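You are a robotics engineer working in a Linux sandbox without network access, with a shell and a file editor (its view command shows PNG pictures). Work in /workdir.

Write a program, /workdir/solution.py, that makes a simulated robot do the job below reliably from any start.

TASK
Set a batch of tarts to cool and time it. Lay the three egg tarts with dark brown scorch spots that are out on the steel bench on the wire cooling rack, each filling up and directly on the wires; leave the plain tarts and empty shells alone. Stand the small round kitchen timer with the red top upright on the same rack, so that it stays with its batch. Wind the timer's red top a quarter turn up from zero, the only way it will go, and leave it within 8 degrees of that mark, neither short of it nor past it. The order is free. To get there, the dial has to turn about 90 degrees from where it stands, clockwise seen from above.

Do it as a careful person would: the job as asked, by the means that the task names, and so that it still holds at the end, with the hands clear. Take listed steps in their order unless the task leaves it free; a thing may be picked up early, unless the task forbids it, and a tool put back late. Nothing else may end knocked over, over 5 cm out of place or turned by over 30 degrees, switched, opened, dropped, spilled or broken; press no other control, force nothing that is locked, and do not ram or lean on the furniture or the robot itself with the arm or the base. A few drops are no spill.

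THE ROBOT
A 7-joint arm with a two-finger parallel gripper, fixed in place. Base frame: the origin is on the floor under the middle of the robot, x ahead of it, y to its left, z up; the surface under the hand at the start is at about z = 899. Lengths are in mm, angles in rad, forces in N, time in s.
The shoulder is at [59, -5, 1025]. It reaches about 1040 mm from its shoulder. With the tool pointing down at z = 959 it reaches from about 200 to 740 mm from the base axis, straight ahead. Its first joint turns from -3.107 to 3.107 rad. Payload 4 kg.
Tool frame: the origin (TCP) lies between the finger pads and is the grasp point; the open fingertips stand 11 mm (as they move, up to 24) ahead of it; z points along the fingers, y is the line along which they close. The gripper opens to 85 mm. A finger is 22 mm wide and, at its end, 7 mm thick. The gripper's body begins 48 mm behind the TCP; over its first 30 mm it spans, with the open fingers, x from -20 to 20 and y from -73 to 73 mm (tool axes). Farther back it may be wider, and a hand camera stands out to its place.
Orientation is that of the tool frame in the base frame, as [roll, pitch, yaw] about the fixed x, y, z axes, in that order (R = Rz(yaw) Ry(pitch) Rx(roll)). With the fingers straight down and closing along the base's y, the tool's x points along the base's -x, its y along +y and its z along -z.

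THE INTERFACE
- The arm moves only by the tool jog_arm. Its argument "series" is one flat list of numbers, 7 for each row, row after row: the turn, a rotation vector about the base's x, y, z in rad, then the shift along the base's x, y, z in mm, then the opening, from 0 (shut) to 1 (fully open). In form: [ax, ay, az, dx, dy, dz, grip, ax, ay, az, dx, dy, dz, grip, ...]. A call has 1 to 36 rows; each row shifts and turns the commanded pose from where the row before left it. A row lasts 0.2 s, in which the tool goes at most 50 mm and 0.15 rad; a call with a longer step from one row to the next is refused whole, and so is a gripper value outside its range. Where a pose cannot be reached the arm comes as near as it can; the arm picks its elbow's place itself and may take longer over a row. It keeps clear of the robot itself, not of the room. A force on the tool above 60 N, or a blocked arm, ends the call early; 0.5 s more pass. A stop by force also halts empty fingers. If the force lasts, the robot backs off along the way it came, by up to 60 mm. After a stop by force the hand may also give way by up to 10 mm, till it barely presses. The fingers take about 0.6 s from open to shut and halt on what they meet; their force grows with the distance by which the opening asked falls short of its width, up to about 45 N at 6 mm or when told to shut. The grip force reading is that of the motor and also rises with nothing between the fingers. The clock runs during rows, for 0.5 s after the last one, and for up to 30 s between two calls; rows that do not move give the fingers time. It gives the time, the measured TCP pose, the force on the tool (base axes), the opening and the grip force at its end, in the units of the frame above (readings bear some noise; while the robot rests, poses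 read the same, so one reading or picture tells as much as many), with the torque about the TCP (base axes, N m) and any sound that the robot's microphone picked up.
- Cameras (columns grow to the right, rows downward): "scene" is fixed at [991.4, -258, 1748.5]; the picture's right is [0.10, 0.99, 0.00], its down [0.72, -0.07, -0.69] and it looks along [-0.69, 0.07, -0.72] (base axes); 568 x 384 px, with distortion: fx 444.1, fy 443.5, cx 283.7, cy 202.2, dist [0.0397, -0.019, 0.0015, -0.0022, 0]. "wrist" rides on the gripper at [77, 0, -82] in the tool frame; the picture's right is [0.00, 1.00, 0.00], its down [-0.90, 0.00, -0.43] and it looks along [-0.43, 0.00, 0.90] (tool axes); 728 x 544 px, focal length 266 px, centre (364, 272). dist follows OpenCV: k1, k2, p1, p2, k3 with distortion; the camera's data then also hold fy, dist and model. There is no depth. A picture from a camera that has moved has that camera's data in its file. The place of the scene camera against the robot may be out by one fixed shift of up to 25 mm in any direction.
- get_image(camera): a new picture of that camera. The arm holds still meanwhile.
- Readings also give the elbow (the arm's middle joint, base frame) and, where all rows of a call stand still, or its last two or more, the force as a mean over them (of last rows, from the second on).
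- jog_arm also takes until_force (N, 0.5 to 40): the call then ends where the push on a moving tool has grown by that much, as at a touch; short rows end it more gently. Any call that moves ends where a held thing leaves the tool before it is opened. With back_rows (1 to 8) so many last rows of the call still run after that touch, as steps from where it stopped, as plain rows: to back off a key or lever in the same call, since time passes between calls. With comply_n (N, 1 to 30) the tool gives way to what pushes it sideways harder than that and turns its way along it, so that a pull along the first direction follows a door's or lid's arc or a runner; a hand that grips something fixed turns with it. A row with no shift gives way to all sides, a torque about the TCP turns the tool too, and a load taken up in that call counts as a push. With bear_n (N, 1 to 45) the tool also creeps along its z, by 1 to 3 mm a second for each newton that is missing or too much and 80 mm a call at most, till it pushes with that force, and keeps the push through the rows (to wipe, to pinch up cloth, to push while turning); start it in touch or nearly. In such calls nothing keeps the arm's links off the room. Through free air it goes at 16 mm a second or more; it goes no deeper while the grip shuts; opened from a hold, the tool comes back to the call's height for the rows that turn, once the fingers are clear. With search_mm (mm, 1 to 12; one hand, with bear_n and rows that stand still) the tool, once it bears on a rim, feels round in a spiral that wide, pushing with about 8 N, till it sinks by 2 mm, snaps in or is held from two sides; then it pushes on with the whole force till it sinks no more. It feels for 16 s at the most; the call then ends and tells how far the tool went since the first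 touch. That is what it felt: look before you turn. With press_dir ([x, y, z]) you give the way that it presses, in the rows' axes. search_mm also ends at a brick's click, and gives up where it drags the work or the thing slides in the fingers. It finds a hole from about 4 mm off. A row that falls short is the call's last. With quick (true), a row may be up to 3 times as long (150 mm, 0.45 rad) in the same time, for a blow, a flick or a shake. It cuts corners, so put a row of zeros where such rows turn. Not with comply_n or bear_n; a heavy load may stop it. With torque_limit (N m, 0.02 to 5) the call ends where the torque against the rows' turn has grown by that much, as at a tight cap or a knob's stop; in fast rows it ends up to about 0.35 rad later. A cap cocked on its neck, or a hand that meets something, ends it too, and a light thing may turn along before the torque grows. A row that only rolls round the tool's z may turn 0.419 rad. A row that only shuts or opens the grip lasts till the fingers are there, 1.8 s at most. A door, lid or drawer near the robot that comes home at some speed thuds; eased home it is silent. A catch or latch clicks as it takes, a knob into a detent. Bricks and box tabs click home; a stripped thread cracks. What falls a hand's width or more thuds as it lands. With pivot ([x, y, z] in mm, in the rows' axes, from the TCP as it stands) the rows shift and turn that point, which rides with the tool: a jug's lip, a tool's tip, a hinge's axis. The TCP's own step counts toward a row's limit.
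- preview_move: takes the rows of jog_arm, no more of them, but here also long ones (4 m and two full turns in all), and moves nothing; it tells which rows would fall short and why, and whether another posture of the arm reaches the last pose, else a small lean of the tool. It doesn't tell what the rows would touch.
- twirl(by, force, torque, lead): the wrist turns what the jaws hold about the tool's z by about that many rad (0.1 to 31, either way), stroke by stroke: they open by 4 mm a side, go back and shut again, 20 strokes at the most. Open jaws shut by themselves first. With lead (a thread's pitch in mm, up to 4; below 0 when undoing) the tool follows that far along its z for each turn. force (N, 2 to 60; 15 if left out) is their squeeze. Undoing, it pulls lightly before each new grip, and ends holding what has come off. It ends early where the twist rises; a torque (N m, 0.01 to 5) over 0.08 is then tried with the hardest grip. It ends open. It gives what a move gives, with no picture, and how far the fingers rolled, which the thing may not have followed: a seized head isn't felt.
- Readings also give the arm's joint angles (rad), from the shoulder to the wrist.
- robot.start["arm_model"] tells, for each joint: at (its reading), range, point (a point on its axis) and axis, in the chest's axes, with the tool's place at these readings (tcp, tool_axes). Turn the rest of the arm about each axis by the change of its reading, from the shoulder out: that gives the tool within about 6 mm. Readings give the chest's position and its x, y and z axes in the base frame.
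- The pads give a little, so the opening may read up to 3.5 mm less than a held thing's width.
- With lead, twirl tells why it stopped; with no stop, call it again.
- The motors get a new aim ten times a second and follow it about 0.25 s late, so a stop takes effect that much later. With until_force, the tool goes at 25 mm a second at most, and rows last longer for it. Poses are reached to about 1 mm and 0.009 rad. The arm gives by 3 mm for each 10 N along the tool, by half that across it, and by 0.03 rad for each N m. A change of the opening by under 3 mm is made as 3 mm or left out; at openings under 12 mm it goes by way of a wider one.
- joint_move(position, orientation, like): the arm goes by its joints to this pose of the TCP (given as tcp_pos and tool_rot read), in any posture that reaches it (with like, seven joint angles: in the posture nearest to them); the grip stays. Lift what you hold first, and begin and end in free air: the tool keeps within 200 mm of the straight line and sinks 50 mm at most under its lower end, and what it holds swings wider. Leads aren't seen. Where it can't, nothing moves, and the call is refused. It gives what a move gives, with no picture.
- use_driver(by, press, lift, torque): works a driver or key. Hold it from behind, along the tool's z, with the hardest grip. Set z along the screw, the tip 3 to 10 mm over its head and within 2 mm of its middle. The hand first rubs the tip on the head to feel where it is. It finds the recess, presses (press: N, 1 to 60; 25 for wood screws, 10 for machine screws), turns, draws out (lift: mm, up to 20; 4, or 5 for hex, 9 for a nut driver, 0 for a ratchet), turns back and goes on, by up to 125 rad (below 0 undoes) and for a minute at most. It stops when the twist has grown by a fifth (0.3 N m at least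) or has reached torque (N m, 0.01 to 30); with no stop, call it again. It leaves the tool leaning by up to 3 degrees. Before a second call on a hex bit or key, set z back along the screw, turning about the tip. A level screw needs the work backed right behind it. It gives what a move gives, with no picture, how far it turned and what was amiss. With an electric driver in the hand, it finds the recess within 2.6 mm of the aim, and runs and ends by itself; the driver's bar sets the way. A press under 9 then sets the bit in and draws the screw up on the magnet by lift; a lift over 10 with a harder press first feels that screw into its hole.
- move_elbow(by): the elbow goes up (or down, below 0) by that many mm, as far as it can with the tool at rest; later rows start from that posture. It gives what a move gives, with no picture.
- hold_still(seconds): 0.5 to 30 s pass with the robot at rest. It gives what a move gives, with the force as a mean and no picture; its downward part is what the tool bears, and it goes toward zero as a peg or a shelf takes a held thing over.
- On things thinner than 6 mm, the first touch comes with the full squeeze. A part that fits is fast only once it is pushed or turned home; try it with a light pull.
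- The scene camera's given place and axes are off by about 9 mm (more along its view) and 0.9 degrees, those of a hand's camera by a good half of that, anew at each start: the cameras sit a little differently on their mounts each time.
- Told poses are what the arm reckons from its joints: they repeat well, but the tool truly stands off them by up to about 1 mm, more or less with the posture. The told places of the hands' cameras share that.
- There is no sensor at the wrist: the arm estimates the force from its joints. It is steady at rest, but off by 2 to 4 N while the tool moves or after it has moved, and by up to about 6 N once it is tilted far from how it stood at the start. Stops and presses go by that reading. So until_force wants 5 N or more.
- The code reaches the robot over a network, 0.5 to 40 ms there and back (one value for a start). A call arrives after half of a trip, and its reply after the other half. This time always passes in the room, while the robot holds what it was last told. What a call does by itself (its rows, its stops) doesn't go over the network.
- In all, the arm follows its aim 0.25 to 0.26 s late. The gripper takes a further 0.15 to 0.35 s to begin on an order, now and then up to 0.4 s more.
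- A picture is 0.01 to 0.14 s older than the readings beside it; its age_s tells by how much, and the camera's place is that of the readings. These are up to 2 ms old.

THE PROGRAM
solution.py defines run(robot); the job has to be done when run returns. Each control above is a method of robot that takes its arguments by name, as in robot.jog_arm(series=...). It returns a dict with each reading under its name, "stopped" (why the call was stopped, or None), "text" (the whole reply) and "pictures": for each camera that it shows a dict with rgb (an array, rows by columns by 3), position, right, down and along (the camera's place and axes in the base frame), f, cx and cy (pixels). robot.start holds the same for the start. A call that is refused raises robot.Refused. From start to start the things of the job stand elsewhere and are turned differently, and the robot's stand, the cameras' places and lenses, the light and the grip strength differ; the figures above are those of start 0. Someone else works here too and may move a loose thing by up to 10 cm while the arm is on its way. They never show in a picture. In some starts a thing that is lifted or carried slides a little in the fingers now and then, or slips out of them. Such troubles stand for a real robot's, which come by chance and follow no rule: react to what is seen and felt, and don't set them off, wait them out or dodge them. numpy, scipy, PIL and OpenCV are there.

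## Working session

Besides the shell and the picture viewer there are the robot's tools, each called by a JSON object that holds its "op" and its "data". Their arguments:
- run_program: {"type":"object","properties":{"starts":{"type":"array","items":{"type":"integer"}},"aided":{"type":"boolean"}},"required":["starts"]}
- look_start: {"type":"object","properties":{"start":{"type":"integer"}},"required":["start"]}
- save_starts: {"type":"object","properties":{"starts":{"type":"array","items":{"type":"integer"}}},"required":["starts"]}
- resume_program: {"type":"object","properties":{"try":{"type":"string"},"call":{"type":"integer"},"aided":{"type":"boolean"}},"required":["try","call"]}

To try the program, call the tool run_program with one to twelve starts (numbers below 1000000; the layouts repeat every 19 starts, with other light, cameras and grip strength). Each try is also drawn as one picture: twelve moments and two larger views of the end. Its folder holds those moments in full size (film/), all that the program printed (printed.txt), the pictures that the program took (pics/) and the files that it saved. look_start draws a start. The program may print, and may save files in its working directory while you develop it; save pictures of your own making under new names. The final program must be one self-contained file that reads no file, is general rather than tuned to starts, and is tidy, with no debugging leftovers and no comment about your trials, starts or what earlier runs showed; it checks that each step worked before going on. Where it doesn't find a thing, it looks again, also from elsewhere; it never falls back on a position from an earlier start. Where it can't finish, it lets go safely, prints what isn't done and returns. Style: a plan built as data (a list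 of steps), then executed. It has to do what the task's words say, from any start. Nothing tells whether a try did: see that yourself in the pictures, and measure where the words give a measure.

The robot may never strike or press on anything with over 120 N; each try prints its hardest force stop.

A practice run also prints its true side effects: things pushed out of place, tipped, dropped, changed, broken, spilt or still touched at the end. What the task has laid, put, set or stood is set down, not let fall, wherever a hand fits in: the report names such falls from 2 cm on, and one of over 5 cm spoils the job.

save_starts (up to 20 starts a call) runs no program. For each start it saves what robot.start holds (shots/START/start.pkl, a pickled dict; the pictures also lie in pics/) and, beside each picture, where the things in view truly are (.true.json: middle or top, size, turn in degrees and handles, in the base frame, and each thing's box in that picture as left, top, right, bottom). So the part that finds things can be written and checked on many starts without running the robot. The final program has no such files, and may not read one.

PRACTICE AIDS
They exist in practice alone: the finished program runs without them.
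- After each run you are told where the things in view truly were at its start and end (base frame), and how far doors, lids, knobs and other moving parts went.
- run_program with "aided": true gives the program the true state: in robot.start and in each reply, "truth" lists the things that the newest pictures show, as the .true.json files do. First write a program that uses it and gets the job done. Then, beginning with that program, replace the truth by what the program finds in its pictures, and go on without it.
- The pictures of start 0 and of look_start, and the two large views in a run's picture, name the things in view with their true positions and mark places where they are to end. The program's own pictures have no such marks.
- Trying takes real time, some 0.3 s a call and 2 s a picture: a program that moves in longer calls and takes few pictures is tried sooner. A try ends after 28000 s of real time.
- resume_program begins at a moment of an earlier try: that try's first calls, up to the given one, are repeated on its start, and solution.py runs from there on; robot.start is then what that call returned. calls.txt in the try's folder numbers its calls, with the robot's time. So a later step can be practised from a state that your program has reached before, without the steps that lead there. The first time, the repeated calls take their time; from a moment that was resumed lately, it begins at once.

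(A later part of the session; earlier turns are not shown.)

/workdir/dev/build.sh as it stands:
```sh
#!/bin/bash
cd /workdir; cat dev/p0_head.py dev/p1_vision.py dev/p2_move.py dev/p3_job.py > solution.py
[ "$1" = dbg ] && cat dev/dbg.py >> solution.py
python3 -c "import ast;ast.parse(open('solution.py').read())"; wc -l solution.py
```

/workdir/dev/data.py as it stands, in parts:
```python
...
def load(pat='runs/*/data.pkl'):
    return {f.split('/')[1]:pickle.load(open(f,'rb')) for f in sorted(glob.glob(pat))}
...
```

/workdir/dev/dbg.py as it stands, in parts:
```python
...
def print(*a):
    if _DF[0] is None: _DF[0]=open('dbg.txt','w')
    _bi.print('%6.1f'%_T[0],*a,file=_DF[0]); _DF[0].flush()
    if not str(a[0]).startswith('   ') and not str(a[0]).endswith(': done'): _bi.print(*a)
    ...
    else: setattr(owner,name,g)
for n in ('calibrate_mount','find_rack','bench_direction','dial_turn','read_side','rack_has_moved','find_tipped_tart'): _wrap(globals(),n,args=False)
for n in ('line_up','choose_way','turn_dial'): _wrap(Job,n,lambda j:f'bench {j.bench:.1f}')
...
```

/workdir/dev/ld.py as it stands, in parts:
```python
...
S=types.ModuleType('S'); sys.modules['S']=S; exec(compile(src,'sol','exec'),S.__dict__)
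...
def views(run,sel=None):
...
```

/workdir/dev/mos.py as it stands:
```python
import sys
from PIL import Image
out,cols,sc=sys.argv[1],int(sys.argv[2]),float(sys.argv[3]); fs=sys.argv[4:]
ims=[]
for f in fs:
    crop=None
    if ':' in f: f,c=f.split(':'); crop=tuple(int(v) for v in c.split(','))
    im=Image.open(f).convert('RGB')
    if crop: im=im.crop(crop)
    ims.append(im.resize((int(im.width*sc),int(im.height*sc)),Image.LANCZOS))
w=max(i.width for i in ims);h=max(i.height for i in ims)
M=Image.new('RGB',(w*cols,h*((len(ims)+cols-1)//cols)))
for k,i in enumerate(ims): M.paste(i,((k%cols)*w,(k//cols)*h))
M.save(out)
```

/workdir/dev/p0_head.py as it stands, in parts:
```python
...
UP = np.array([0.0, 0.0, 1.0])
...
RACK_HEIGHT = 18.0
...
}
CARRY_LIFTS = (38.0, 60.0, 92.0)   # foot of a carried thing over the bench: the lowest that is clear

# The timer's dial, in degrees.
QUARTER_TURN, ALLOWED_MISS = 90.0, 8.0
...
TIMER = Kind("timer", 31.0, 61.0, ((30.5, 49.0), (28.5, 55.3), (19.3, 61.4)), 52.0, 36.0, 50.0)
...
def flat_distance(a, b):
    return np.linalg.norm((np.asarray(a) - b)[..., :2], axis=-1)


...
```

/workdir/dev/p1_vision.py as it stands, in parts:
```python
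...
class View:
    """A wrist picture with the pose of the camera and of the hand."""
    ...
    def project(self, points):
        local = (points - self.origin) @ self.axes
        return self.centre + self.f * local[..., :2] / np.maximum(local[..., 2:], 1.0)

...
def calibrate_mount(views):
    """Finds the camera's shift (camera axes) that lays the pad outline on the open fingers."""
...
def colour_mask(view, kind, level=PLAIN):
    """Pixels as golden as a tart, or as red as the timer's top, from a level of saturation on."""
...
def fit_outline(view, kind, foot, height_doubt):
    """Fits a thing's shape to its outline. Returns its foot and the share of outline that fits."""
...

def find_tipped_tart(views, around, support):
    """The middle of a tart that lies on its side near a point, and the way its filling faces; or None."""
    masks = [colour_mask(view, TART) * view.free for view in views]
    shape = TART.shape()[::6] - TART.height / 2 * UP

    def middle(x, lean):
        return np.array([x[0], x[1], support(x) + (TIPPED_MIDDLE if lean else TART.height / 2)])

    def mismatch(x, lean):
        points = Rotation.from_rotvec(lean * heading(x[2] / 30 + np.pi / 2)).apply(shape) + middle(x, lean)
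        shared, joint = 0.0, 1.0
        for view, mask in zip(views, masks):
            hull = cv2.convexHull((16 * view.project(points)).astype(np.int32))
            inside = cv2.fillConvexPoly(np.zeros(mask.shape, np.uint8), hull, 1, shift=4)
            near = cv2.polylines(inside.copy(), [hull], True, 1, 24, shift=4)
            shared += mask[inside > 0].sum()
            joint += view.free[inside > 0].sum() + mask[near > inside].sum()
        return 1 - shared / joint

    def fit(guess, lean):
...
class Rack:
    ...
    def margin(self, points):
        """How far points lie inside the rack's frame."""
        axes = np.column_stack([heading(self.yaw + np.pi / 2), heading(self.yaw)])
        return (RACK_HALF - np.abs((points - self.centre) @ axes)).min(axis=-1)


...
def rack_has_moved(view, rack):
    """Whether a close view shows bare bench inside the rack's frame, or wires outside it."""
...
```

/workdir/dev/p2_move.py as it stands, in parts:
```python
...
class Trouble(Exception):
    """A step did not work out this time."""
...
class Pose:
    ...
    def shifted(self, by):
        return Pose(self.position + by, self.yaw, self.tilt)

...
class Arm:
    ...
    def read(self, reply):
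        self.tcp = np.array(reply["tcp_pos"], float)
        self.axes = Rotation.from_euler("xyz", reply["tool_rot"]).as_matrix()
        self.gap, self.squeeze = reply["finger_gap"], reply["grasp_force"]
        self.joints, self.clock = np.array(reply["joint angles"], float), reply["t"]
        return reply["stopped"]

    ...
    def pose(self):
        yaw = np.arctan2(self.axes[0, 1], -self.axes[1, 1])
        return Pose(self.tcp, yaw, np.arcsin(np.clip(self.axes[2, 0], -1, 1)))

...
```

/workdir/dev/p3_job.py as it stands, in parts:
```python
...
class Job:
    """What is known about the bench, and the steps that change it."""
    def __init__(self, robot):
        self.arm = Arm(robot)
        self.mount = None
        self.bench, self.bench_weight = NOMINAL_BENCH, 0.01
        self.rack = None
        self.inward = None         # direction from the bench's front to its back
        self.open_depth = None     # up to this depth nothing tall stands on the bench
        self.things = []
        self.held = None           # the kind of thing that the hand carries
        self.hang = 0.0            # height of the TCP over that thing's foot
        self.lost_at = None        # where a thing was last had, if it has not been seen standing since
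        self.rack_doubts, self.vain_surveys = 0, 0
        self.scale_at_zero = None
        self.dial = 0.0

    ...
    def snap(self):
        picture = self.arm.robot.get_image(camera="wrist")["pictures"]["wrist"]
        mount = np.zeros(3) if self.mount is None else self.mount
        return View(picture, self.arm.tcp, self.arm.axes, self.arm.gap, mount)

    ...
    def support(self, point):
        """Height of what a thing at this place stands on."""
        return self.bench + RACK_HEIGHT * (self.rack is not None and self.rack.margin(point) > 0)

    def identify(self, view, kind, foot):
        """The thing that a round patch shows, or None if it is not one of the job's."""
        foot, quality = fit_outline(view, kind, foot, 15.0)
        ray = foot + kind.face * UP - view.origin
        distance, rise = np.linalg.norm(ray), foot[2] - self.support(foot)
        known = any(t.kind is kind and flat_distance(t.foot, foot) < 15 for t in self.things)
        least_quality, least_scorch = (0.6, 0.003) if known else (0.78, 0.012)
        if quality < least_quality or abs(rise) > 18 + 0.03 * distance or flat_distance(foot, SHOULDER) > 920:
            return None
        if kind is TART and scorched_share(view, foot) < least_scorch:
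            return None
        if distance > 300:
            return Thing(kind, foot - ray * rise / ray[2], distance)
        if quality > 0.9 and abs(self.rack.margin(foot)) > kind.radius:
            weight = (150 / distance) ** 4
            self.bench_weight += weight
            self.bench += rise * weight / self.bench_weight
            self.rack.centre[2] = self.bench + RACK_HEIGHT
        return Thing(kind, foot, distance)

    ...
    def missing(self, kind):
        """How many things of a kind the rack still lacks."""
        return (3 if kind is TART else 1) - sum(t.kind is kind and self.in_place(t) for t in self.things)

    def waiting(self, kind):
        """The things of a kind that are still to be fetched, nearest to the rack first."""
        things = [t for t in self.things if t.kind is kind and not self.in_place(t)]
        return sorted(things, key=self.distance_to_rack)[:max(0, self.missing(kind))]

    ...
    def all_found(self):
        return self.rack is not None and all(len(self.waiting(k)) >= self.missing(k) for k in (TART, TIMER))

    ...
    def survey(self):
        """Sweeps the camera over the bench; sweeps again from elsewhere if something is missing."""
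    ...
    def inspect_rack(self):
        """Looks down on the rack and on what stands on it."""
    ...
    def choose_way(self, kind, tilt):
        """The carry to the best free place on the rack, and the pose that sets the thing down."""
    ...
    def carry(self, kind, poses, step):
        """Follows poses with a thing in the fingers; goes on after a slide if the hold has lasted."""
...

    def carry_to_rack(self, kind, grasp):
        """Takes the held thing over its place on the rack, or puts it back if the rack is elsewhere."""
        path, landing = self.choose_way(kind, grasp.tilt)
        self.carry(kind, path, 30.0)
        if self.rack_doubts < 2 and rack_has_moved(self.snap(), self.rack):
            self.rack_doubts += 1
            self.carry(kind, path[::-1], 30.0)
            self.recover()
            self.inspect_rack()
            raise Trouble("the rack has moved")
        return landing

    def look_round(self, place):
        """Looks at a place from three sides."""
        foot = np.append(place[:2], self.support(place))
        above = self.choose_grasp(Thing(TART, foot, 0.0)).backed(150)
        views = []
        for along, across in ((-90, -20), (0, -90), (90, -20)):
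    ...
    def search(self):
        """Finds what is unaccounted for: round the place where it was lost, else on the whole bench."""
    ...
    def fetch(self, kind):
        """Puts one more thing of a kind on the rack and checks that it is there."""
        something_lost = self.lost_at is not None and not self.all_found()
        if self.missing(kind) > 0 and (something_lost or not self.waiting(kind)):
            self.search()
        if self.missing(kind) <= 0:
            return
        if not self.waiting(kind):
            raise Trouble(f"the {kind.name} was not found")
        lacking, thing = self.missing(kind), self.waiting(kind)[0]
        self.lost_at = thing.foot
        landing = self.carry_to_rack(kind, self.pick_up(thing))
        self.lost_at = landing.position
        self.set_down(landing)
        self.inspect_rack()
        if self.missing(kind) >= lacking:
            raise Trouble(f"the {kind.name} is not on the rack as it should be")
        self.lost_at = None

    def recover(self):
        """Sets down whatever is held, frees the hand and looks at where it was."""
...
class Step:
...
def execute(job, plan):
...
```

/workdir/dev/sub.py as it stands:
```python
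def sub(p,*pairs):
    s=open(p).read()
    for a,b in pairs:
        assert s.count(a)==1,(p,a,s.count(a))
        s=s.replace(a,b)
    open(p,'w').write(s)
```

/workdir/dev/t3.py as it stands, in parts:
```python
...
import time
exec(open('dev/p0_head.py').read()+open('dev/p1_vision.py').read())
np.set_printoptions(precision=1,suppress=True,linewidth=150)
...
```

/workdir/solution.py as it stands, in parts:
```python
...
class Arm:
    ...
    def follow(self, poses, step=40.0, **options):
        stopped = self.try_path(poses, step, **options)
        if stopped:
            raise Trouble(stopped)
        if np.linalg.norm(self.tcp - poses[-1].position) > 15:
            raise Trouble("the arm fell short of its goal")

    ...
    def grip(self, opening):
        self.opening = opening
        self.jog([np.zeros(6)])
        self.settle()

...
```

```bash
cd /workdir && cat > dev/t_slid.py <<'E'
import sys; sys.path.insert(0,'dev')
from ld import *
def vw(f,gap,mount):
    j=json.load(open(f[:-4]+'.json')); j['rgb']=np.array(Image.open(f).convert('RGB'))
    C=np.column_stack([j['right'],j['down'],j['along']])
    T=np.column_stack([[0,1,0],[-0.9023,0,-0.4311],[-0.4311,0,0.9023]])
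    R=C@T.T; p=np.array(j['position'])-R@[77,0,-82]
    return S.View(j,p,R,gap,mount)
for run,ids in (('041_start781318',['059','068']),('041_start41808',['052','061']),('041_start817595',['047','055'])):
    F=sorted(f for f in glob.glob(f'runs/{run}/pics/*_wrist.png') if not f.endswith('000_wrist.png'))
    m=S.calibrate_mount([vw(f,85,np.zeros(3)) for f in F[:6]])
    for i,g in zip(ids,(85,61)):
        v=vw(f'runs/{run}/pics/{i}_wrist.png',g,m)
        best=max((S.fit_outline(v,S.TIMER,v.tcp-h*S.UP,30.) for h in range(30,85,8)),key=lambda r:r[1])
        print(run,i,v.tcp,best[0],round(best[1],2),'tool',(best[0]-v.tcp)@v.tool)
E
python3 dev/t_slid.py; for r in 012_start45 034_start58; do echo == $r; grep -h -B4 -A6 "tart is not between" runs/$r/dbg.txt runs/$r/printed.txt 2>/dev/null| cut -c1-200 | head -40; done; cat runs/041_start452127/printed.txt
```

```text
041_start781318 059 [613.9 -99.1 934.2] [613.5 -99.5 897. ] 0.73 tool [-0.2  0.5 37.2]
041_start781318 068 [ 371.8 -385.   972.9] [ 374.5 -389.2  902.6] 0.78 tool [ 5.2  0.9 70.3]
041_start41808 052 [543.8   4.4 934.9] [543.6   4.3 899.3] 0.62 tool [-0.2  0.5 35.7]
041_start41808 061 [ 373.2 -308.2  972.9] [ 373.6 -309.2  903.3] 0.73 tool [ 1.   0.3 69.6]
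041_start817595 047 [ 298.8 -375.9  940.4] [ 299.5 -376.5  904.6] 0.72 tool [ 1.   0.1 35.9]
041_start817595 055 [ 300.8 -377.5  961.1] [ 299.8 -375.6  919.8] 0.25 tool [-2.2 -0.1 41.3]
== 012_start45
  72.7    . fit tart [ 1.4 -0.4 -0.5] q0.88
  76.1    ! t 76.1 stopped in row 1: the held thing left the tool; the commande [ 221.8 -647.9  921.1] [-0.5, -0.1, -0.2] gap 69.6 sq 7.9
  76.1    . grip (61.50) -> None gap 69.6 sq 7.9 at [ 221.8 -647.9  921.1]
  77.8    ! t 77.8 stopped in row 6: the held thing left the tool; the commande [ 221.3 -648.4  958.8] [0.3, 0.5, -1.9] gap 61.9 sq 0.1
  77.8 put a tart on the rack: the tart is not between the fingers
  79.9    . grip (85.00) -> None gap 84.7 sq 0.1 at [ 221.4 -648.4  958.7]
  87.4    . line_up (tart[  56.9 -702.9  895.3]) -> (tart[  59.4 -703.3  898.4], P[  59.4 -703.3  922.4] y-54 t15 s0) bench 896.6
  91.3    . fit tart [ 0.6 -0.5 -1.1] q0.87
  94.2    . grip (61.50) -> None gap 63.3 sq 4.7 at [  58.7 -703.2  925. ]
  96.3    ! t 96.3 stopped in row 6: the held thing left the tool; the commande [  59.6 -702.9  958.3] [1.7, 0.1, -1.8] gap 64.4 sq 0.0
  96.3 put a tart on the rack: the tart is not between the fingers
  98.2    . grip (85.00) -> None gap 85.0 sq 0.2 at [  59.7 -702.9  958.3]
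 126.1    . find_rack  -> R[ 369.8 -367.4  914.6] -39.1 
 152.2    . find_rack  -> R[ 369.8 -367.4  914.6] -39.1 
 152.2 put a tart on the rack: not everything was found
 155.9    . grip (85.00) -> None gap 85.0 sq 0.0 at [ 224.5  451.  1136.5]
 167.8 put a tart on the rack: the tart cannot be made out
--
put a tart on the rack: the tart is not between the fingers
put a tart on the rack: the tart is not between the fingers
put a tart on the rack: not everything was found
put a tart on the rack: the tart cannot be made out
put a tart on the rack: not everything was found
put a tart on the rack: the tart cannot be made out
put a tart on the rack: not everything was found
put a tart on the rack: the tart cannot be made out
== 034_start58
  78.1    . fit tart [ 1.  -0.6 -0.4] q0.77
  80.0    . grip (63.00) -> None gap 65.2 sq 3.6 at [ 400.2 -312.   922.9]
  85.3    . choose_way (tart, 0.00) -> (path16 zmax0, P[533.5 -23.5 940.9] y-3 t0 s0) bench 897.1
  87.8    ! t 87.8 stopped in row 9: the held thing left the tool; the commande [ 464.9 -172.4  960.9] [-0.9, -0.9, 1.0] gap 62.8 sq 0.1
  88.5 put a tart on the rack: the tart is not between the fingers
  90.4    . grip (85.00) -> None gap 85.2 sq 0.1 at [ 465.  -172.3  961. ]
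  95.0    . line_up (tart[ 453.8 -200.1  898.8]) -> (tart[ 453.9 -201.1  898.4], P[ 453.9 -201.1  922.4] y1 t0 s0) bench 897.7
  98.8    . fit tart [ 0.8 -0.4 -0.8] q0.80
 100.7    . grip (63.00) -> None gap 65.2 sq 3.1 at [ 454.1 -201.7  924. ]
 105.5    . choose_way (tart, 0.00) -> (path10 zmax0, P[533.5 -23.5 942. ] y-3 t0 s0) bench 897.7
 108.2    . rack_has_moved  -> False 
--
put a tart on the rack: the tart is not between the fingers
Done; the dial reads 96 degrees.
J |q3| 0.79 |q5| 1.02 q6 0.57..1.92 |q7| 2.23 q4 2.18
find the rack, the tarts and the timer: done
put a timer on the rack: done
put a tart on the rack: done
put a tart on the rack: the tart is not between the fingers
put a tart on the rack: done
put a tart on the rack: done
wind the timer: done
check the rack with the hand clear: done
Done; the dial reads 94 degrees.
```

```bash
cd /workdir && cat > dev/t_slides.py <<'E'
import glob,re,numpy as np,sys
out={'tart':[],'timer':[]}
for f in sorted(glob.glob('runs/*/dbg.txt')):
    if f<'runs/'+(sys.argv[1] if len(sys.argv)>1 else '020'): continue
    L=open(f).read().split('\n')
    for i,l in enumerate(L):
        m=re.search(r'choose_way \((\w+), (\S+)\) -> .*P\[([^\]]*)\] y\S+ t\S+ s\S+\) bench',l)
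        if not m: continue
        for k in L[i+1:i+8]:
            if 'not between' in k or 'has moved' in k: break
            g=re.search(r'grip \(85.00\).* at \[(.*)\]',k)
            if g:
                out[m.group(1)].append((round(float(g.group(1).split()[2])-float(m.group(3).split()[2]),1),f.split('/')[1],m.group(2))); break
for k,v in out.items():
    v.sort(); d=np.array([x[0] for x in v]); print(k,len(v),np.percentile(d,[0,10,50,90,100]),v[-10:])
E
python3 dev/t_slides.py
```

```text
tart 176 [-3.  -2.5 -1.8 -0.8  4.1] [(-0.2, '032_start51', '0.00'), (0.0, '021_start47', '0.00'), (0.1, '021_start47', '0.00'), (0.5, '039_start3112', '0.26'), (0.9, '032_start54', '0.26'), (1.3, '021_start49', '0.00'), (2.1, '035_start73', '0.26'), (2.5, '021_start46', '0.61'), (2.6, '021_start48', '0.00'), (4.1, '034_start58', '0.00')]
timer 70 [-2.1  -0.81  0.1   2.57 21.  ] [(0.8, '035_start71', '0.61'), (1.9, '038_start5', '0.00'), (2.5, '038_start5', '0.00'), (3.2, '032_start50', '0.44'), (4.1, '035_start73', '0.79'), (6.5, '021_start50', '0.44'), (14.3, '032_start52', '0.61'), (20.8, '034_start63', '0.26'), (20.9, '035_start3101', '0.26'), (21.0, '034_start68', '0.44')]
```

```bash
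cd /workdir && python3 dev/mos.py /tmp/m1.png 3 0.7 runs/041_start41808/pics/128_wrist.png runs/041_start41808/pics/131_wrist.png runs/041_start41808/pics/134_wrist.png runs/041_start41808/pics/142_wrist.png runs/041_start41808/pics/144_wrist.png runs/041_start41808/pics/147_wrist.png; sed -n 118,140p runs/041_start41808/calls.txt | tr '\n' ';'
```

```text
118 200.3 s get_image;119 202.4 s jog_arm;120 202.4 s get_image;121 204.8 s jog_arm;122 206.2 s jog_arm;123 206.3 s get_image;124 207.5 s jog_arm;125 210.1 s jog_arm;126 211.3 s jog_arm;127 212.0 s jog_arm;128 212.8 s jog_arm;129 215.1 s jog_arm;130 215.1 s get_image;131 217.2 s jog_arm;132 217.2 s get_image;133 219.6 s jog_arm;134 220.9 s jog_arm;135 220.9 s get_image;136 222.3 s jog_arm;137 224.7 s jog_arm;138 225.9 s jog_arm;139 226.6 s jog_arm;140 227.4 s jog_arm;
```

View /tmp/m1.png

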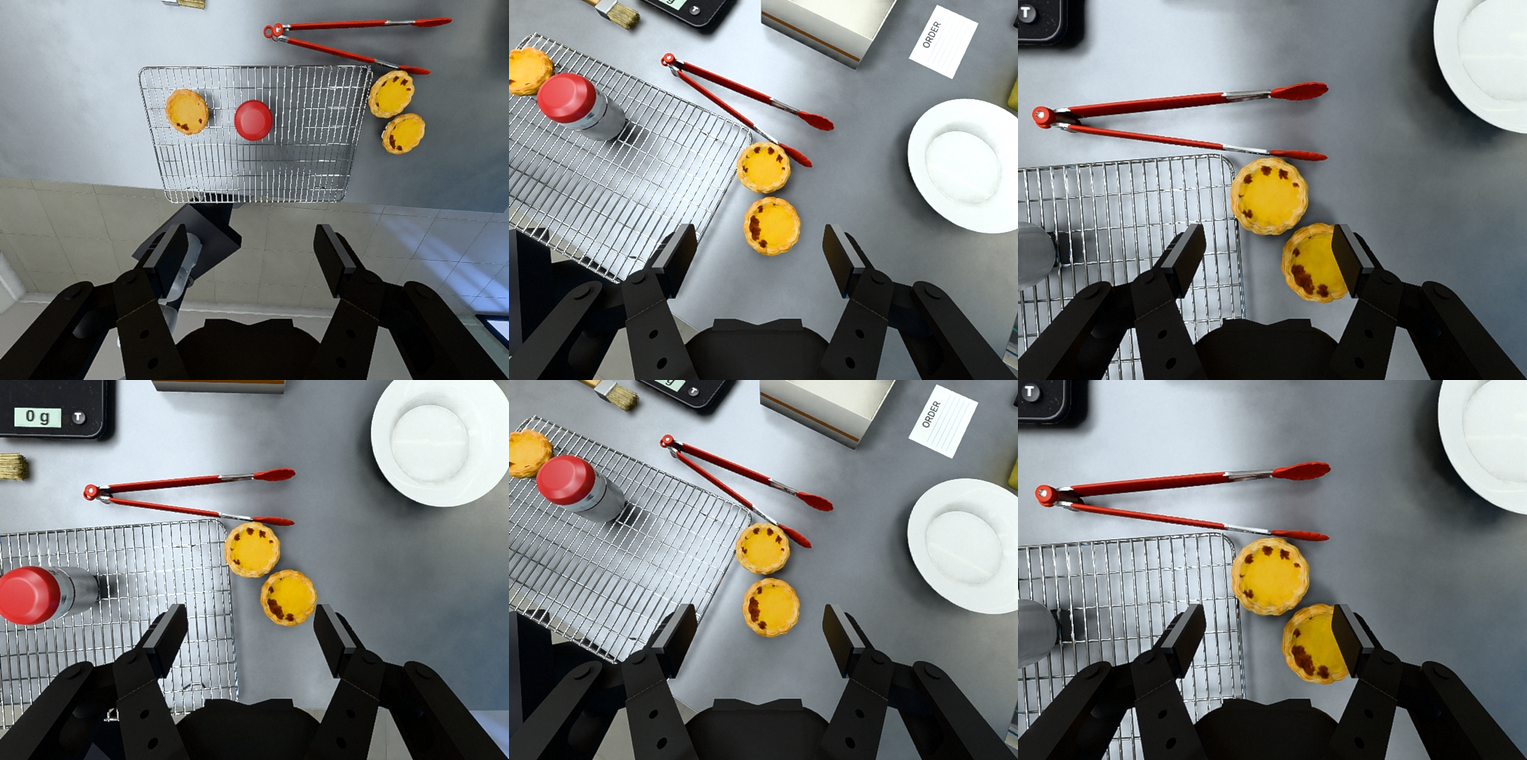

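```bash
cd /workdir && cat > /tmp/e1.py <<'E'
import sys; sys.path.insert(0,'dev')
from sub import sub
sub('dev/p1_vision.py',
('''def find_tipped_tart(views, around, support):''',
'''def overlap(views, masks, points):
    """How well the outline of some points agrees with the masks of the views, from 0 to 1."""
    shared, joint = 0.0, 1.0
    for view, mask in zip(views, masks):
        hull = cv2.convexHull((16 * view.project(points)).astype(np.int32))
        inside = cv2.fillConvexPoly(np.zeros(mask.shape, np.uint8), hull, 1, shift=4)
        near = cv2.polylines(inside.copy(), [hull], True, 1, 24, shift=4)
        shared += mask[inside > 0].sum()
        joint += view.free[inside > 0].sum() + mask[near > inside].sum()
    return shared / joint


def slide_in_hand(view, kind, foot):
    """By how much a held thing hangs lower than where its foot should be."""
    masks, shape = [colour_mask(view, kind) * view.free], kind.shape()[::4] + foot
    ahead = np.cross(UP, view.tool[:, 1])
    shifts = [out * ahead - down * UP for out in range(-12, 13, 3) for down in range(0, 46, 2)]
    return -max(shifts, key=lambda shift: overlap([view], masks, shape + shift))[2]


def find_tipped_tart(views, around, support):'''),
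('''        shared, joint = 0.0, 1.0
        for view, mask in zip(views, masks):
            hull = cv2.convexHull((16 * view.project(points)).astype(np.int32))
            inside = cv2.fillConvexPoly(np.zeros(mask.shape, np.uint8), hull, 1, shift=4)
            near = cv2.polylines(inside.copy(), [hull], True, 1, 24, shift=4)
            shared += mask[inside > 0].sum()
            joint += view.free[inside > 0].sum() + mask[near > inside].sum()
        return 1 - shared / joint
''','''        return 1 - overlap(views, masks, points)
'''))
E
python3 /tmp/e1.py; cat > dev/t_sag.py <<'E'
import sys,time; sys.path.insert(0,'dev')
from ld import *
res=[]
for f in sorted(glob.glob('runs/*/dbg.txt')):
    if f<'runs/020' or '038_' in f: continue
    run=f.split('/')[1]
    L=open(f).read().split('\n')
    for i,l in enumerate(L):
        m=re.search(r'choose_way \((timer), (\S+)\) -> .*P\[([^\]]*)\] y\S+ t\S+ s\S+\) bench (\S+)',l)
        if not m: continue
        t=None
        for k in L[i+1:i+8]:
            if 'not between' in k or 'has moved' in k: break
            if 'rack_has_moved' in k: t=float(k.split()[0])
            g=re.search(r'grip \(85.00\).* at \[(.*)\]',k)
            if g and t:
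                z=float(m.group(3).split()[2]); sl=float(g.group(1).split()[2])-z; hang=z-float(m.group(4))-18
                try:
                  for v in views(run,lambda i,l:abs(l['t']-t)<0.06):
                    t0=time.time(); s=S.slide_in_hand(v,S.TIMER,v.tcp-hang*S.UP); res.append((round(sl,1),int(s),m.group(2))); dt=time.time()-t0
                except FileNotFoundError: pass
                break
print(sorted(res),dt)
exec(open('dev/t_slid.py').read().split('for run,ids')[0])
for run,i in (('041_start781318','068'),('041_start41808','061')):
    F=sorted(f for f in glob.glob(f'runs/{run}/pics/*_wrist.png') if not f.endswith('000_wrist.png'))
    m=S.calibrate_mount([vw(f,85,np.zeros(3)) for f in F[:6]])
    v=vw(f'runs/{run}/pics/{i}_wrist.png',61,m); print(S.slide_in_hand(v,S.TIMER,v.tcp-36*S.UP))
E
python3 dev/t_sag.py
```

```text
[(-2.1, 0, '0.26'), (-1.8, 0, '0.00'), (-1.8, 2, '0.26'), (-1.6, 2, '0.00'), (-1.4, 0, '0.00'), (-1.1, 0, '0.44'), (-0.9, 0, '0.79'), (-0.8, 0, '0.26'), (-0.4, 0, '0.79'), (-0.3, 0, '0.00'), (-0.2, 0, '0.00'), (-0.2, 0, '0.79'), (-0.1, 0, '0.00'), (-0.1, 0, '0.00'), (-0.1, 0, '0.00'), (-0.1, 0, '0.79'), (-0.1, 0, '0.79'), (-0.1, 0, '0.79'), (-0.1, 0, '0.79'), (-0.1, 2, '0.44'), (-0.1, 2, '0.79'), (-0.1, 4, '0.26'), (0.0, 0, '0.26'), (0.0, 0, '0.26'), (0.0, 0, '0.79'), (0.0, 0, '0.79'), (0.0, 2, '0.00'), (0.0, 2, '0.79'), (0.1, 0, '0.00'), (0.1, 0, '0.44'), (0.1, 0, '0.44'), (0.1, 0, '0.79'), (0.1, 2, '0.79'), (0.2, 0, '0.00'), (0.2, 0, '0.00'), (0.2, 0, '0.00'), (0.2, 0, '0.44'), (0.2, 0, '0.44'), (0.2, 0, '0.61'), (0.2, 2, '0.44'), (0.3, 0, '0.00'), (0.3, 0, '0.00'), (0.3, 0, '0.00'), (0.3, 0, '0.00'), (0.3, 0, '0.79'), (0.3, 0, '0.79'), (0.3, 2, '0.44'), (0.4, 0, '0.79'), (0.5, 0, '0.26'), (0.5, 2, '0.79'), (0.7, 0, '0.79'),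 (0.8, 2, '0.61'), (3.2, 4, '0.44'), (4.1, 4, '0.79'), (14.3, 12, '0.61'), (20.8, 18, '0.26'), (20.9, 22, '0.26'), (21.0, 18, '0.44')] 0.10838937759399414
34.0
32.0
```

```bash
cd /workdir && cat > /tmp/e2.py <<'E'
import sys; sys.path.insert(0,'dev')
from sub import sub
sub('dev/p3_job.py',
('''        path, landing = self.choose_way(kind, grasp.tilt)
        self.carry(kind, path, 30.0)
        if self.rack_doubts < 2 and rack_has_moved(self.snap(), self.rack):
            self.rack_doubts += 1
            self.carry(kind, path[::-1], 30.0)
            self.recover()
            self.inspect_rack()
            raise Trouble("the rack has moved")
        return landing
''','''        path, landing = self.choose_way(kind, grasp.tilt)
        slide = 0.0
        for leg in self.cut_at_frame(kind, path) if kind is TIMER else [path]:
            self.carry(kind, [pose.shifted(slide * UP) for pose in leg], 30.0)
            view = self.snap()
            if kind is TIMER:  # so tall that it stays in the fingers when it slips down to the bench
                slide = slide_in_hand(view, kind, self.arm.tcp - self.hang * UP)
            if slide > GREATEST_SLIDE:
                raise Trouble(f"the {kind.name} has slid down to the fingertips")
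        if self.rack_doubts < 2 and rack_has_moved(view, self.rack):
            self.rack_doubts += 1
            self.carry(kind, [pose.shifted(slide * UP) for pose in path[::-1]], 30.0)
            raise Trouble("the rack has moved")
        return landing.shifted(max(0.0, slide - 5) * UP)
'''),
('''    def carry_to_rack(self, kind, grasp):
''','''    def cut_at_frame(self, kind, path):
        """A carry in three legs: up to the rack's frame, across it, and on over the wires."""
        for level in (-kind.radius - 10, 8):
            inside = [self.rack.margin(pose.position) - level for pose in path]
            k = int(np.argmax(np.array(inside) > 0))
            share = inside[k] / (inside[k] - inside[k - 1]) if k else 0.0
            cut = path[k].shifted(share * (path[k - 1].position - path[k].position))
            yield path[:k] + [cut]
            path = [cut] + path[k:]
        yield path

    def carry_to_rack(self, kind, grasp):
'''),
('''        something_lost = self.lost_at is not None and not self.all_found()
''','''        if self.lost_at is not None:
            self.inspect_rack()
        something_lost = self.lost_at is not None and not self.all_found()
'''),
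('''        lacking, thing = self.missing(kind), self.waiting(kind)[0]
        self.lost_at = thing.foot
''','''        lacking = self.missing(kind)
        thing = min(self.waiting(kind), key=lambda t: sum(flat_distance(t.foot, p) < 40 for p in self.tried))
        self.tried.append(thing.foot)
        self.lost_at = thing.foot
'''),
('''        self.rack_doubts, self.vain_surveys = 0, 0
''','''        self.tried = []            # places where the hand has reached for a thing
        self.rack_doubts, self.vain_surveys = 0, 0
'''),
('''        if quality > 0.9 and abs(self.rack.margin(foot)) > kind.radius:
''','''        credible = self.bench_weight < 0.1 or abs(rise) < RACK_HEIGHT / 2
        if credible and quality > 0.9 and abs(self.rack.margin(foot)) > kind.radius:
'''))
sub('dev/p0_head.py',
('''the lowest that is clear
''','''the lowest that is clear
GREATEST_SLIDE = 27.0              # a timer that has slid farther in the fingers is gripped anew
'''))
E
python3 /tmp/e2.py; dev/build.sh dbg
```

```text
1269 solution.py
```

```bash
cd /workdir && cat > /tmp/e3.py <<'E'
import sys; sys.path.insert(0,'dev')
from sub import sub
sub('dev/p3_job.py',
('''        if self.lost_at is not None:
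            self.inspect_rack()
        something_lost = self.lost_at is not None and not self.all_found()
''','''        something_lost = self.lost_at is not None and not self.all_found()
        if self.lost_at is not None:
            self.inspect_rack()
'''))
E
python3 /tmp/e3.py; cat > dev/x_slide.py <<'E'

def _run(robot):
    job=Job(robot); arm=job.arm
    job.survey()
    mode=MODES[min(MODES,key=lambda k:abs(k-robot.start['tcp_pos'][0]))] if isinstance(MODES,dict) else MODES
    at,amount=mode; n=[0]; oc=job.carry
    print('mode',mode,robot.start['tcp_pos'])
    def carry(kind,poses,step):
        if n[0]==at:
            p=arm.pose; down=p.position[2]-job.hang-job.support(p.position)
            arm.follow([p.shifted(-down*UP)],step=8); arm.grip(70.0); arm.follow([p.shifted((amount-down)*UP)],step=8); arm.grip(50.0); arm.follow([p],step=8)
        n[0]+=1
        return oc(kind,poses,step)
    job.carry=carry
    execute(job,[Step('timer',job.fetch,(TIMER,),3)])
    print('missing',job.missing(TIMER))
E
sed -i "s/'rack_has_moved','find_tipped_tart')/'rack_has_moved','find_tipped_tart','slide_in_hand')/" dev/dbg.py
dev/build.sh dbg; cat dev/x_slide.py >> solution.py; echo "MODES=(0,34)" >> solution.py
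```

```text
1269 solution.py
```

{"op": "run_program", "data": {"starts": [781318,41808], "aided": true}}

```text
start 781318: the program ran to its end; ended at 113 s after 75 calls; force stops 0; side effects: none; picture: runs/045_start781318/film.png
truly, at the start (base frame, mm): portuguese egg tart middle [16.0, -590.0, 914.0], turned -137.0 degrees; cooling rack top [338.0, -349.0, 917.0], turned -131.0 degrees; portuguese egg tart middle [194.0, -639.0, 914.0], turned -14.0 degrees; portuguese egg tart middle [650.0, 78.0, 914.0], turned -155.0 degrees; kitchen timer middle [615.0, -98.0, 916.0], turned -155.0 degrees; dial middle [615.0, -98.0, 946.0], turned to 0.0 degrees (shut 0.0, open 355.0); cooling rack middle [338.0, -349.0, 908.0], turned -131.0 degrees
truly, at the end (base frame, mm): portuguese egg tart middle [16.0, -590.0, 914.0], turned -137.0 degrees; cooling rack top [339.0, -348.0, 917.0], turned -131.0 degrees; portuguese egg tart middle [194.0, -639.0, 914.0], turned -14.0 degrees; portuguese egg tart middle [650.0, 78.0, 914.0], turned -155.0 degrees; kitchen timer middle [373.0, -385.0, 934.0], turned -171.0 degrees; dial middle [373.0, -385.0, 964.0], turned to 0.7 degrees (shut 0.0, open 355.0); cooling rack middle [339.0, -348.0, 908.0], turned -131.0 degrees; pastry brush middle [507.0, -466.0, 906.0], turned -131.0 degrees; kitchen scale tare button middle [429.0, -646.0, 918.0], slid to -0.0 (shut 0.0, open 2.0); egg wash bowl middle [622.0, -509.0, 922.0], turned -131.0 degrees
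truly, parts that move: dial turns from 0 (shut) to 355 (open) degrees: 0 at the start, 0 to 0.7 on the way, 0.7 at the end; mini oven temperature dial turns from 0 (shut) to 270 (open) degrees: 0 at the start, 0 to 0 on the way, 0 at the end; mini oven timer dial turns from 0 (shut) to 270 (open) degrees: 0 at the start, 0 to 0 on the way, 0 at the end; kitchen scale tare button slides from 0 (shut) to 2 (open) mm: -0 at the start, -0 to -0 on the way, -0 at the end; pastry tool drawer slides from 0 (shut) to 350 (open) mm: 0 at the start, 0 to 0 on the way, 0 at the end
mode (0, 34) [356.3, -121.3, 1182.6]
timer: the timer has slid down to the fingertips
missing 0
J |q3| 0.81 |q5| 0.63 q6 1.13..1.91 |q7| 2.12 q4 1.72

start 41808: the program ran to its end; ended at 109 s after 75 calls; force stops 0; side effects: none; picture: runs/045_start41808/film.png
truly, at the start (base frame, mm): portuguese egg tart middle [152.0, -617.0, 914.0], turned -143.0 degrees; cooling rack top [342.0, -268.0, 917.0], turned -135.0 degrees; portuguese egg tart middle [20.0, -667.0, 914.0], turned -67.0 degrees; portuguese egg tart middle [651.0, -188.0, 914.0], turned 72.0 degrees; kitchen timer middle [544.0, 6.0, 916.0], turned 95.0 degrees; dial middle [544.0, 6.0, 946.0], turned to 0.0 degrees (shut 0.0, open 355.0); cooling rack middle [342.0, -268.0, 908.0], turned -135.0 degrees; tongs middle [212.0, -686.0, 914.0], turned -136.0 degrees; stationery drawer middle [215.0, -528.0, 756.0], slid to 0.0 (shut 0.0, open 350.0); pastry brush middle [475.0, -471.0, 906.0], turned -136.0 degrees
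truly, at the end (base frame, mm): portuguese egg tart middle [152.0, -617.0, 914.0], turned -143.0 degrees; cooling rack top [342.0, -268.0, 917.0], turned -135.0 degrees; portuguese egg tart middle [20.0, -667.0, 914.0], turned -67.0 degrees; portuguese egg tart middle [651.0, -188.0, 914.0], turned 72.0 degrees; kitchen timer middle [374.0, -306.0, 934.0], turned 97.0 degrees; dial middle [374.0, -306.0, 964.0], turned to 0.1 degrees (shut 0.0, open 355.0); cooling rack middle [342.0, -268.0, 908.0], turned -135.0 degrees; pastry brush middle [475.0, -471.0, 906.0], turned -136.0 degrees; egg wash bowl middle [585.0, -525.0, 922.0], turned -136.0 degrees; fork-crimped curry puff middle [700.0, -361.0, 931.0], turned -136.0 degrees
truly, parts that move: dial turns from 0 (shut) to 355 (open) degrees: 0 at the start, 0 to 0.1 on the way, 0.1 at the end; stationery drawer slides from 0 (shut) to 350 (open) mm: 0 at the start, 0 to 0 on the way, 0 at the end; mini oven temperature dial turns from 0 (shut) to 270 (open) degrees: 0 at the start, 0 to 0 on the way, 0 at the end; mini oven timer dial turns from 0 (shut) to 270 (open) degrees: 0 at the start, 0 to 0 on the way, 0 at the end; kitchen scale tare button slides from 0 (shut) to 2 (open) mm: -0 at the start, -0 to -0 on the way, -0 at the end; pastry tool drawer slides from 0 (shut) to 350 (open) mm: 0 at the start, 0 to 0 on the way, 0 at the end
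mode (0, 34) [110.0, -359.8, 1152.8]
timer: the timer has slid down to the fingertips
missing 0
J |q3| 0.81 |q5| 0.92 q6 1.02..1.91 |q7| 2.35 q4 2.16
```

```bash
cd /workdir && grep -v "fit\|^.*J " runs/045_start781318/dbg.txt | cut -c1-170 | sed -n 5,40p; sed -i 's/^MODES=.*/MODES={356:(1,34),110:(0,20)}/' solution.py
```

```text
  29.0 mode (0, 34) [356.3, -121.3, 1182.6]
  39.7    . line_up (timer[ 610.3 -101.3  899. ]) -> (timer[614.5 -97.3 897.9], P[614.5 -97.3 933.9] y-41 t0 s0) bench 897.6
  45.4    . grip (50.00) -> None gap 61.6 sq 39.4 at [614.2 -97.3 934.3]
  50.7    . choose_way (timer, 0.00) -> (path19 zmax0, P[ 372.  -384.   952.3] y-51 t0 s0) bench 897.6
  55.1    . grip (70.00) -> None gap 70.4 sq 0.1 at [615.3 -97.4 936.7]
  58.2    . grip (50.00) -> None gap 61.2 sq 37.7 at [614.5 -97.7 966.2]
  61.0    . slide_in_hand  -> 30.00 
  61.0 timer: the timer has slid down to the fingertips
  62.4    ! t 62.4 stopped in row 4: the force on the tool changed by as much a [ 527.7 -200.7  966.6] [1.8, 0.2, -1.2] gap 61.2 sq 38.0
  63.6    ! t 63.6 stopped in row 3: the force on the tool changed by as much a [ 527.8 -201.1  966.4] [0.9, 0.4, -0.4] gap 61.2 sq 38.3
  65.4    . grip (85.00) -> None gap 85.1 sq 0.0 at [ 527.8 -201.1  966.4]
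  68.5    . grip (85.00) -> None gap 85.1 sq 0.2 at [ 527.6 -200.5 1051. ]
  74.0    . find_rack  -> R[ 332.9 -349.7  915.6] -41.2 
  74.0    . inspect_rack () -> None (tart[648.1  81.9 899. ], tart[  14.3 -587.4  897.6], tart[ 192.8 -634.7  897.6], timer[ 528.6 -197.9  897.6])
  82.3    . find_tipped_tart  -> None 
  89.5    . line_up (timer[ 529.  -202.6  897.3]) -> (timer[ 528.3 -201.5  898.3], P[ 528.3 -201.5  934.3] y-41 t0 s0) bench 897.6
  95.0    . grip (50.00) -> None gap 61.6 sq 38.4 at [ 528.9 -202.2  935.1]
 100.1    . choose_way (timer, 0.00) -> (path12 zmax0, P[ 372.  -384.   953.1] y-51 t0 s0) bench 897.6
 101.1    . slide_in_hand  -> -0.00 
 102.8    . slide_in_hand  -> -0.00 
 105.4    . slide_in_hand  -> -0.00 
 105.4    . rack_has_moved  -> False 
 109.6    . grip (85.00) -> None gap 84.7 sq 0.1 at [ 372.5 -384.6  953. ]
 113.0    . find_rack  -> R[ 332.9 -349.7  915.6] -41.2 
 113.0    . inspect_rack () -> None (tart[648.1  81.9 899. ], tart[  14.8 -586.9  897.6], tart[ 192.6 -634.4  897.6], timer[ 371.5 -382.   915.6])
 113.0 timer: done
 113.0 missing 0
 113.0    . cpu 8 s, pictures 21
```

{"op": "run_program", "data": {"starts": [781318,41808,817595], "aided": true}}

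```text
start 781318: the program ran to its end; ended at 103 s after 67 calls; force stops 0; side effects: none; picture: runs/046_start781318/film.png
truly, at the start (base frame, mm): portuguese egg tart middle [16.0, -590.0, 914.0], turned -137.0 degrees; cooling rack top [338.0, -349.0, 917.0], turned -131.0 degrees; portuguese egg tart middle [194.0, -639.0, 914.0], turned -14.0 degrees; portuguese egg tart middle [650.0, 78.0, 914.0], turned -155.0 degrees; kitchen timer middle [615.0, -98.0, 916.0], turned -155.0 degrees; dial middle [615.0, -98.0, 946.0], turned to 0.0 degrees (shut 0.0, open 355.0); cooling rack middle [338.0, -349.0, 908.0], turned -131.0 degrees
truly, at the end (base frame, mm): portuguese egg tart middle [16.0, -590.0, 914.0], turned -137.0 degrees; cooling rack top [307.0, -377.0, 917.0], turned -134.0 degrees; portuguese egg tart middle [194.0, -639.0, 914.0], turned -14.0 degrees; portuguese egg tart middle [650.0, 78.0, 914.0], turned -155.0 degrees; kitchen timer middle [497.0, -239.0, 916.0], turned -161.0 degrees; dial middle [497.0, -239.0, 946.0], turned to 1.0 degrees (shut 0.0, open 355.0); mini oven temperature dial middle [858.0, -167.0, 1091.0], turned to 0.0 degrees (shut 0.0, open 270.0); mini oven timer dial middle [858.0, -167.0, 992.0], turned to 0.0 degrees (shut 0.0, open 270.0); fork-crimped curry puff middle [721.0, -335.0, 931.0], turned -131.0 degrees; floured pastry board middle [720.0, -335.0, 910.0], turned -131.0 degrees; cooling rack middle [307.0, -377.0, 908.0], turned -134.0 degrees; pastry brush middle [507.0, -466.0, 906.0], turned -131.0 degrees
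truly, parts that move: dial turns from 0 (shut) to 355 (open) degrees: 0 at the start, 0 to 2 on the way, 1 at the end; mini oven temperature dial turns from 0 (shut) to 270 (open) degrees: 0 at the start, 0 to 0 on the way, 0 at the end; mini oven timer dial turns from 0 (shut) to 270 (open) degrees: 0 at the start, 0 to 0 on the way, 0 at the end; kitchen scale tare button slides from 0 (shut) to 2 (open) mm: -0 at the start, -0 to -0 on the way, -0 at the end; pastry tool drawer slides from 0 (shut) to 350 (open) mm: 0 at the start, 0 to 0 on the way, 0 at the end
mode (1, 34) [356.3, -121.3, 1182.6]
timer: the timer has slid down to the fingertips
timer: the arm fell short of its goal
timer: the arm fell short of its goal
missing 1
J |q3| 0.94 |q5| 0.62 q6 1.21..2.05 |q7| 2.41 q4 1.47

start 41808: the program ran to its end; ended at 74 s after 47 calls; force stops 0; side effects: none; picture: runs/046_start41808/film.png
truly, at the start (base frame, mm): portuguese egg tart middle [152.0, -617.0, 914.0], turned -143.0 degrees; cooling rack top [342.0, -268.0, 917.0], turned -135.0 degrees; portuguese egg tart middle [20.0, -667.0, 914.0], turned -67.0 degrees; portuguese egg tart middle [651.0, -188.0, 914.0], turned 72.0 degrees; kitchen timer middle [544.0, 6.0, 916.0], turned 95.0 degrees; dial middle [544.0, 6.0, 946.0], turned to 0.0 degrees (shut 0.0, open 355.0); cooling rack middle [342.0, -268.0, 908.0], turned -135.0 degrees; tongs middle [212.0, -686.0, 914.0], turned -136.0 degrees; stationery drawer middle [215.0, -528.0, 756.0], slid to 0.0 (shut 0.0, open 350.0); pastry brush middle [475.0, -471.0, 906.0], turned -136.0 degrees
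truly, at the end (base frame, mm): portuguese egg tart middle [152.0, -617.0, 914.0], turned -143.0 degrees; cooling rack top [342.0, -268.0, 917.0], turned -135.0 degrees; portuguese egg tart middle [20.0, -667.0, 914.0], turned -67.0 degrees; portuguese egg tart middle [651.0, -188.0, 914.0], turned 72.0 degrees; kitchen timer middle [375.0, -306.0, 934.0], turned 96.0 degrees; dial middle [375.0, -306.0, 964.0], turned to 0.0 degrees (shut 0.0, open 355.0); cooling rack middle [342.0, -268.0, 908.0], turned -135.0 degrees; pastry brush middle [475.0, -471.0, 906.0], turned -136.0 degrees; egg wash bowl middle [585.0, -525.0, 922.0], turned -136.0 degrees
truly, parts that move: dial turns from 0 (shut) to 355 (open) degrees: 0 at the start, 0 to 0.1 on the way, 0 at the end; stationery drawer slides from 0 (shut) to 350 (open) mm: 0 at the start, 0 to 0 on the way, 0 at the end; mini oven temperature dial turns from 0 (shut) to 270 (open) degrees: 0 at the start, 0 to 0 on the way, 0 at the end; mini oven timer dial turns from 0 (shut) to 270 (open) degrees: 0 at the start, 0 to 0 on the way, 0 at the end; kitchen scale tare button slides from 0 (shut) to 2 (open) mm: -0 at the start, -0 to -0 on the way, -0 at the end
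mode (0, 20) [110.0, -359.8, 1152.8]
missing 0
J |q3| 0.78 |q5| 0.46 q6 1.14..1.92 |q7| 1.88 q4 1.65

start 817595: the program ran to its end; ended at 73 s after 47 calls; force stops 0; side effects: none; picture: runs/046_start817595/film.png
truly, at the start (base frame, mm): portuguese egg tart middle [12.0, -656.0, 919.0], turned -165.0 degrees; cooling rack top [267.0, -338.0, 922.0], turned -137.0 degrees; portuguese egg tart middle [163.0, -799.0, 919.0], turned 130.0 degrees; portuguese egg tart middle [562.0, 1.0, 919.0], turned 13.0 degrees; kitchen timer middle [573.0, -149.0, 921.0], turned -32.0 degrees; dial middle [573.0, -149.0, 951.0], turned to 0.0 degrees (shut 0.0, open 355.0); cooling rack middle [267.0, -338.0, 913.0], turned -137.0 degrees; tongs middle [160.0, -685.0, 919.0], turned -137.0 degrees; pastry brush middle [424.0, -472.0, 911.0], turned -137.0 degrees; kitchen scale tare button middle [328.0, -644.0, 923.0], slid to -0.0 (shut 0.0, open 2.0); stationery drawer middle [168.0, -532.0, 761.0], slid to 0.0 (shut 0.0, open 350.0)
truly, at the end (base frame, mm): portuguese egg tart middle [12.0, -656.0, 919.0], turned -165.0 degrees; cooling rack top [267.0, -338.0, 922.0], turned -137.0 degrees; portuguese egg tart middle [163.0, -799.0, 919.0], turned 130.0 degrees; portuguese egg tart middle [562.0, 1.0, 919.0], turned 13.0 degrees; kitchen timer middle [303.0, -377.0, 939.0], turned -46.0 degrees; dial middle [303.0, -377.0, 969.0], turned to 0.7 degrees (shut 0.0, open 355.0); cooling rack middle [267.0, -338.0, 913.0], turned -137.0 degrees; pastry brush middle [424.0, -472.0, 911.0], turned -137.0 degrees; kitchen scale tare button middle [328.0, -644.0, 923.0], slid to -0.0 (shut 0.0, open 2.0); egg wash bowl middle [534.0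, -527.0, 927.0], turned -137.0 degrees
truly, parts that move: dial turns from 0 (shut) to 355 (open) degrees: 0 at the start, 0 to 0.8 on the way, 0.7 at the end; kitchen scale tare button slides from 0 (shut) to 2 (open) mm: -0 at the start, -0 to -0 on the way, -0 at the end; stationery drawer slides from 0 (shut) to 350 (open) mm: 0 at the start, 0 to 0 on the way, 0 at the end; mini oven temperature dial turns from 0 (shut) to 270 (open) degrees: 0 at the start, 0 to 0 on the way, 0 at the end; mini oven timer dial turns from 0 (shut) to 270 (open) degrees: 0 at the start, 0 to 0 on the way, 0 at the end; mini oven door turns from 0 (shut) to 88 (open) degrees: -0 at the start, -0 to -0 on the way, -0 at the end
mode (0, 20) [112.4, -359.3, 1154.7]
missing 0
J |q3| 0.81 |q5| 0.47 q6 0.82..1.92 |q7| 1.88 q4 1.89
```

```bash
cd /workdir && cut -c1-260 runs/046_start781318/dbg.txt | sed -n 10,60p; ls runs/046_start781318/pics | grep png | tail -12
```

```text
  52.4    . slide_in_hand  -> -0.00 
  56.3    . grip (70.00) -> None gap 70.4 sq 0.1 at [ 527.1 -200.4  937.8]
  59.4    . grip (50.00) -> None gap 61.2 sq 38.1 at [ 527.5 -199.9  965.4]
  61.4    . slide_in_hand  -> 28.00 
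  61.4 timer: the timer has slid down to the fingertips
  62.9    ! t 62.9 stopped in row 4: the force on the tool changed by as much a [ 496.1 -237.9  965.4] [1.1, 1.3, -0.5] gap 61.2 sq 37.6
  64.1    ! t 64.1 stopped in row 3: the force on the tool changed by as much a [ 495.8 -238.4  965.3] [0.5, 1.0, 1.5] gap 61.2 sq 38.5
  65.9    . grip (85.00) -> None gap 85.1 sq 0.1 at [ 496.6 -237.7  965.3]
  69.1    . grip (85.00) -> None gap 85.1 sq 0.1 at [ 495.8 -237.7 1050.5]
  74.2    . find_rack  -> R[ 306.7 -372.1  915.6] -43.6 
  83.2    . find_rack  -> R[ 305.6 -374.1  915.6] -43.7 
  83.2    . inspect_rack () -> None (tart[ 193.2 -633.9  897.6], tart[  10.3 -593.3  897.6], tart[646.5  74.  897.6], timer[ 495.8 -243.6  897.6])
  96.0    . find_tipped_tart  -> None 
  98.3    ?  out of reach, approached as far as the arm can: row 1 (row 1: joint 6 at its end (1 is at the shoulder); short by 16.0 mm and 0.017 rad) [0.363, 1.004, 0.723, 0.648, 0.089, 2.042, -2.042]
  98.3 timer: the arm fell short of its goal
  99.7    . grip (85.00) -> None gap 85.1 sq 0.1 at [ 572.2  -56.9 1037.6]
 100.4    ?  out of reach, approached as far as the arm can: row 1 (row 1: joint 6 at its end (1 is at the shoulder); short by 13.0 mm and 0.017 rad) [0.382, 1.019, 0.815, 0.642, 0.026, 2.047, -2.007]
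 101.4    ?  out of reach, approached as far as the arm can: row 1 (row 1: joint 6 at its end (1 is at the shoulder); short by 12.0 mm and 0.017 rad) [0.414, 1.021, 0.935, 0.654, -0.049, 2.047, -1.953]
 101.4 timer: the arm fell short of its goal
 102.8    . grip (85.00) -> None gap 85.1 sq 0.0 at [ 569.8  -55.3 1047. ]
 102.8 missing 1
 102.8    . cpu 8 s, pictures 19
 102.8 J |q3| 0.94 |q5| 0.62 q6 1.21..2.05 |q7| 2.41 q4 1.47
022_wrist.png
026_wrist.png
034_wrist.png
045_wrist.png
057_wrist.png
060_wrist.png
062_wrist.png
065_wrist.png
068_wrist.png
070_wrist.png
072_wrist.png
078_wrist.png
```

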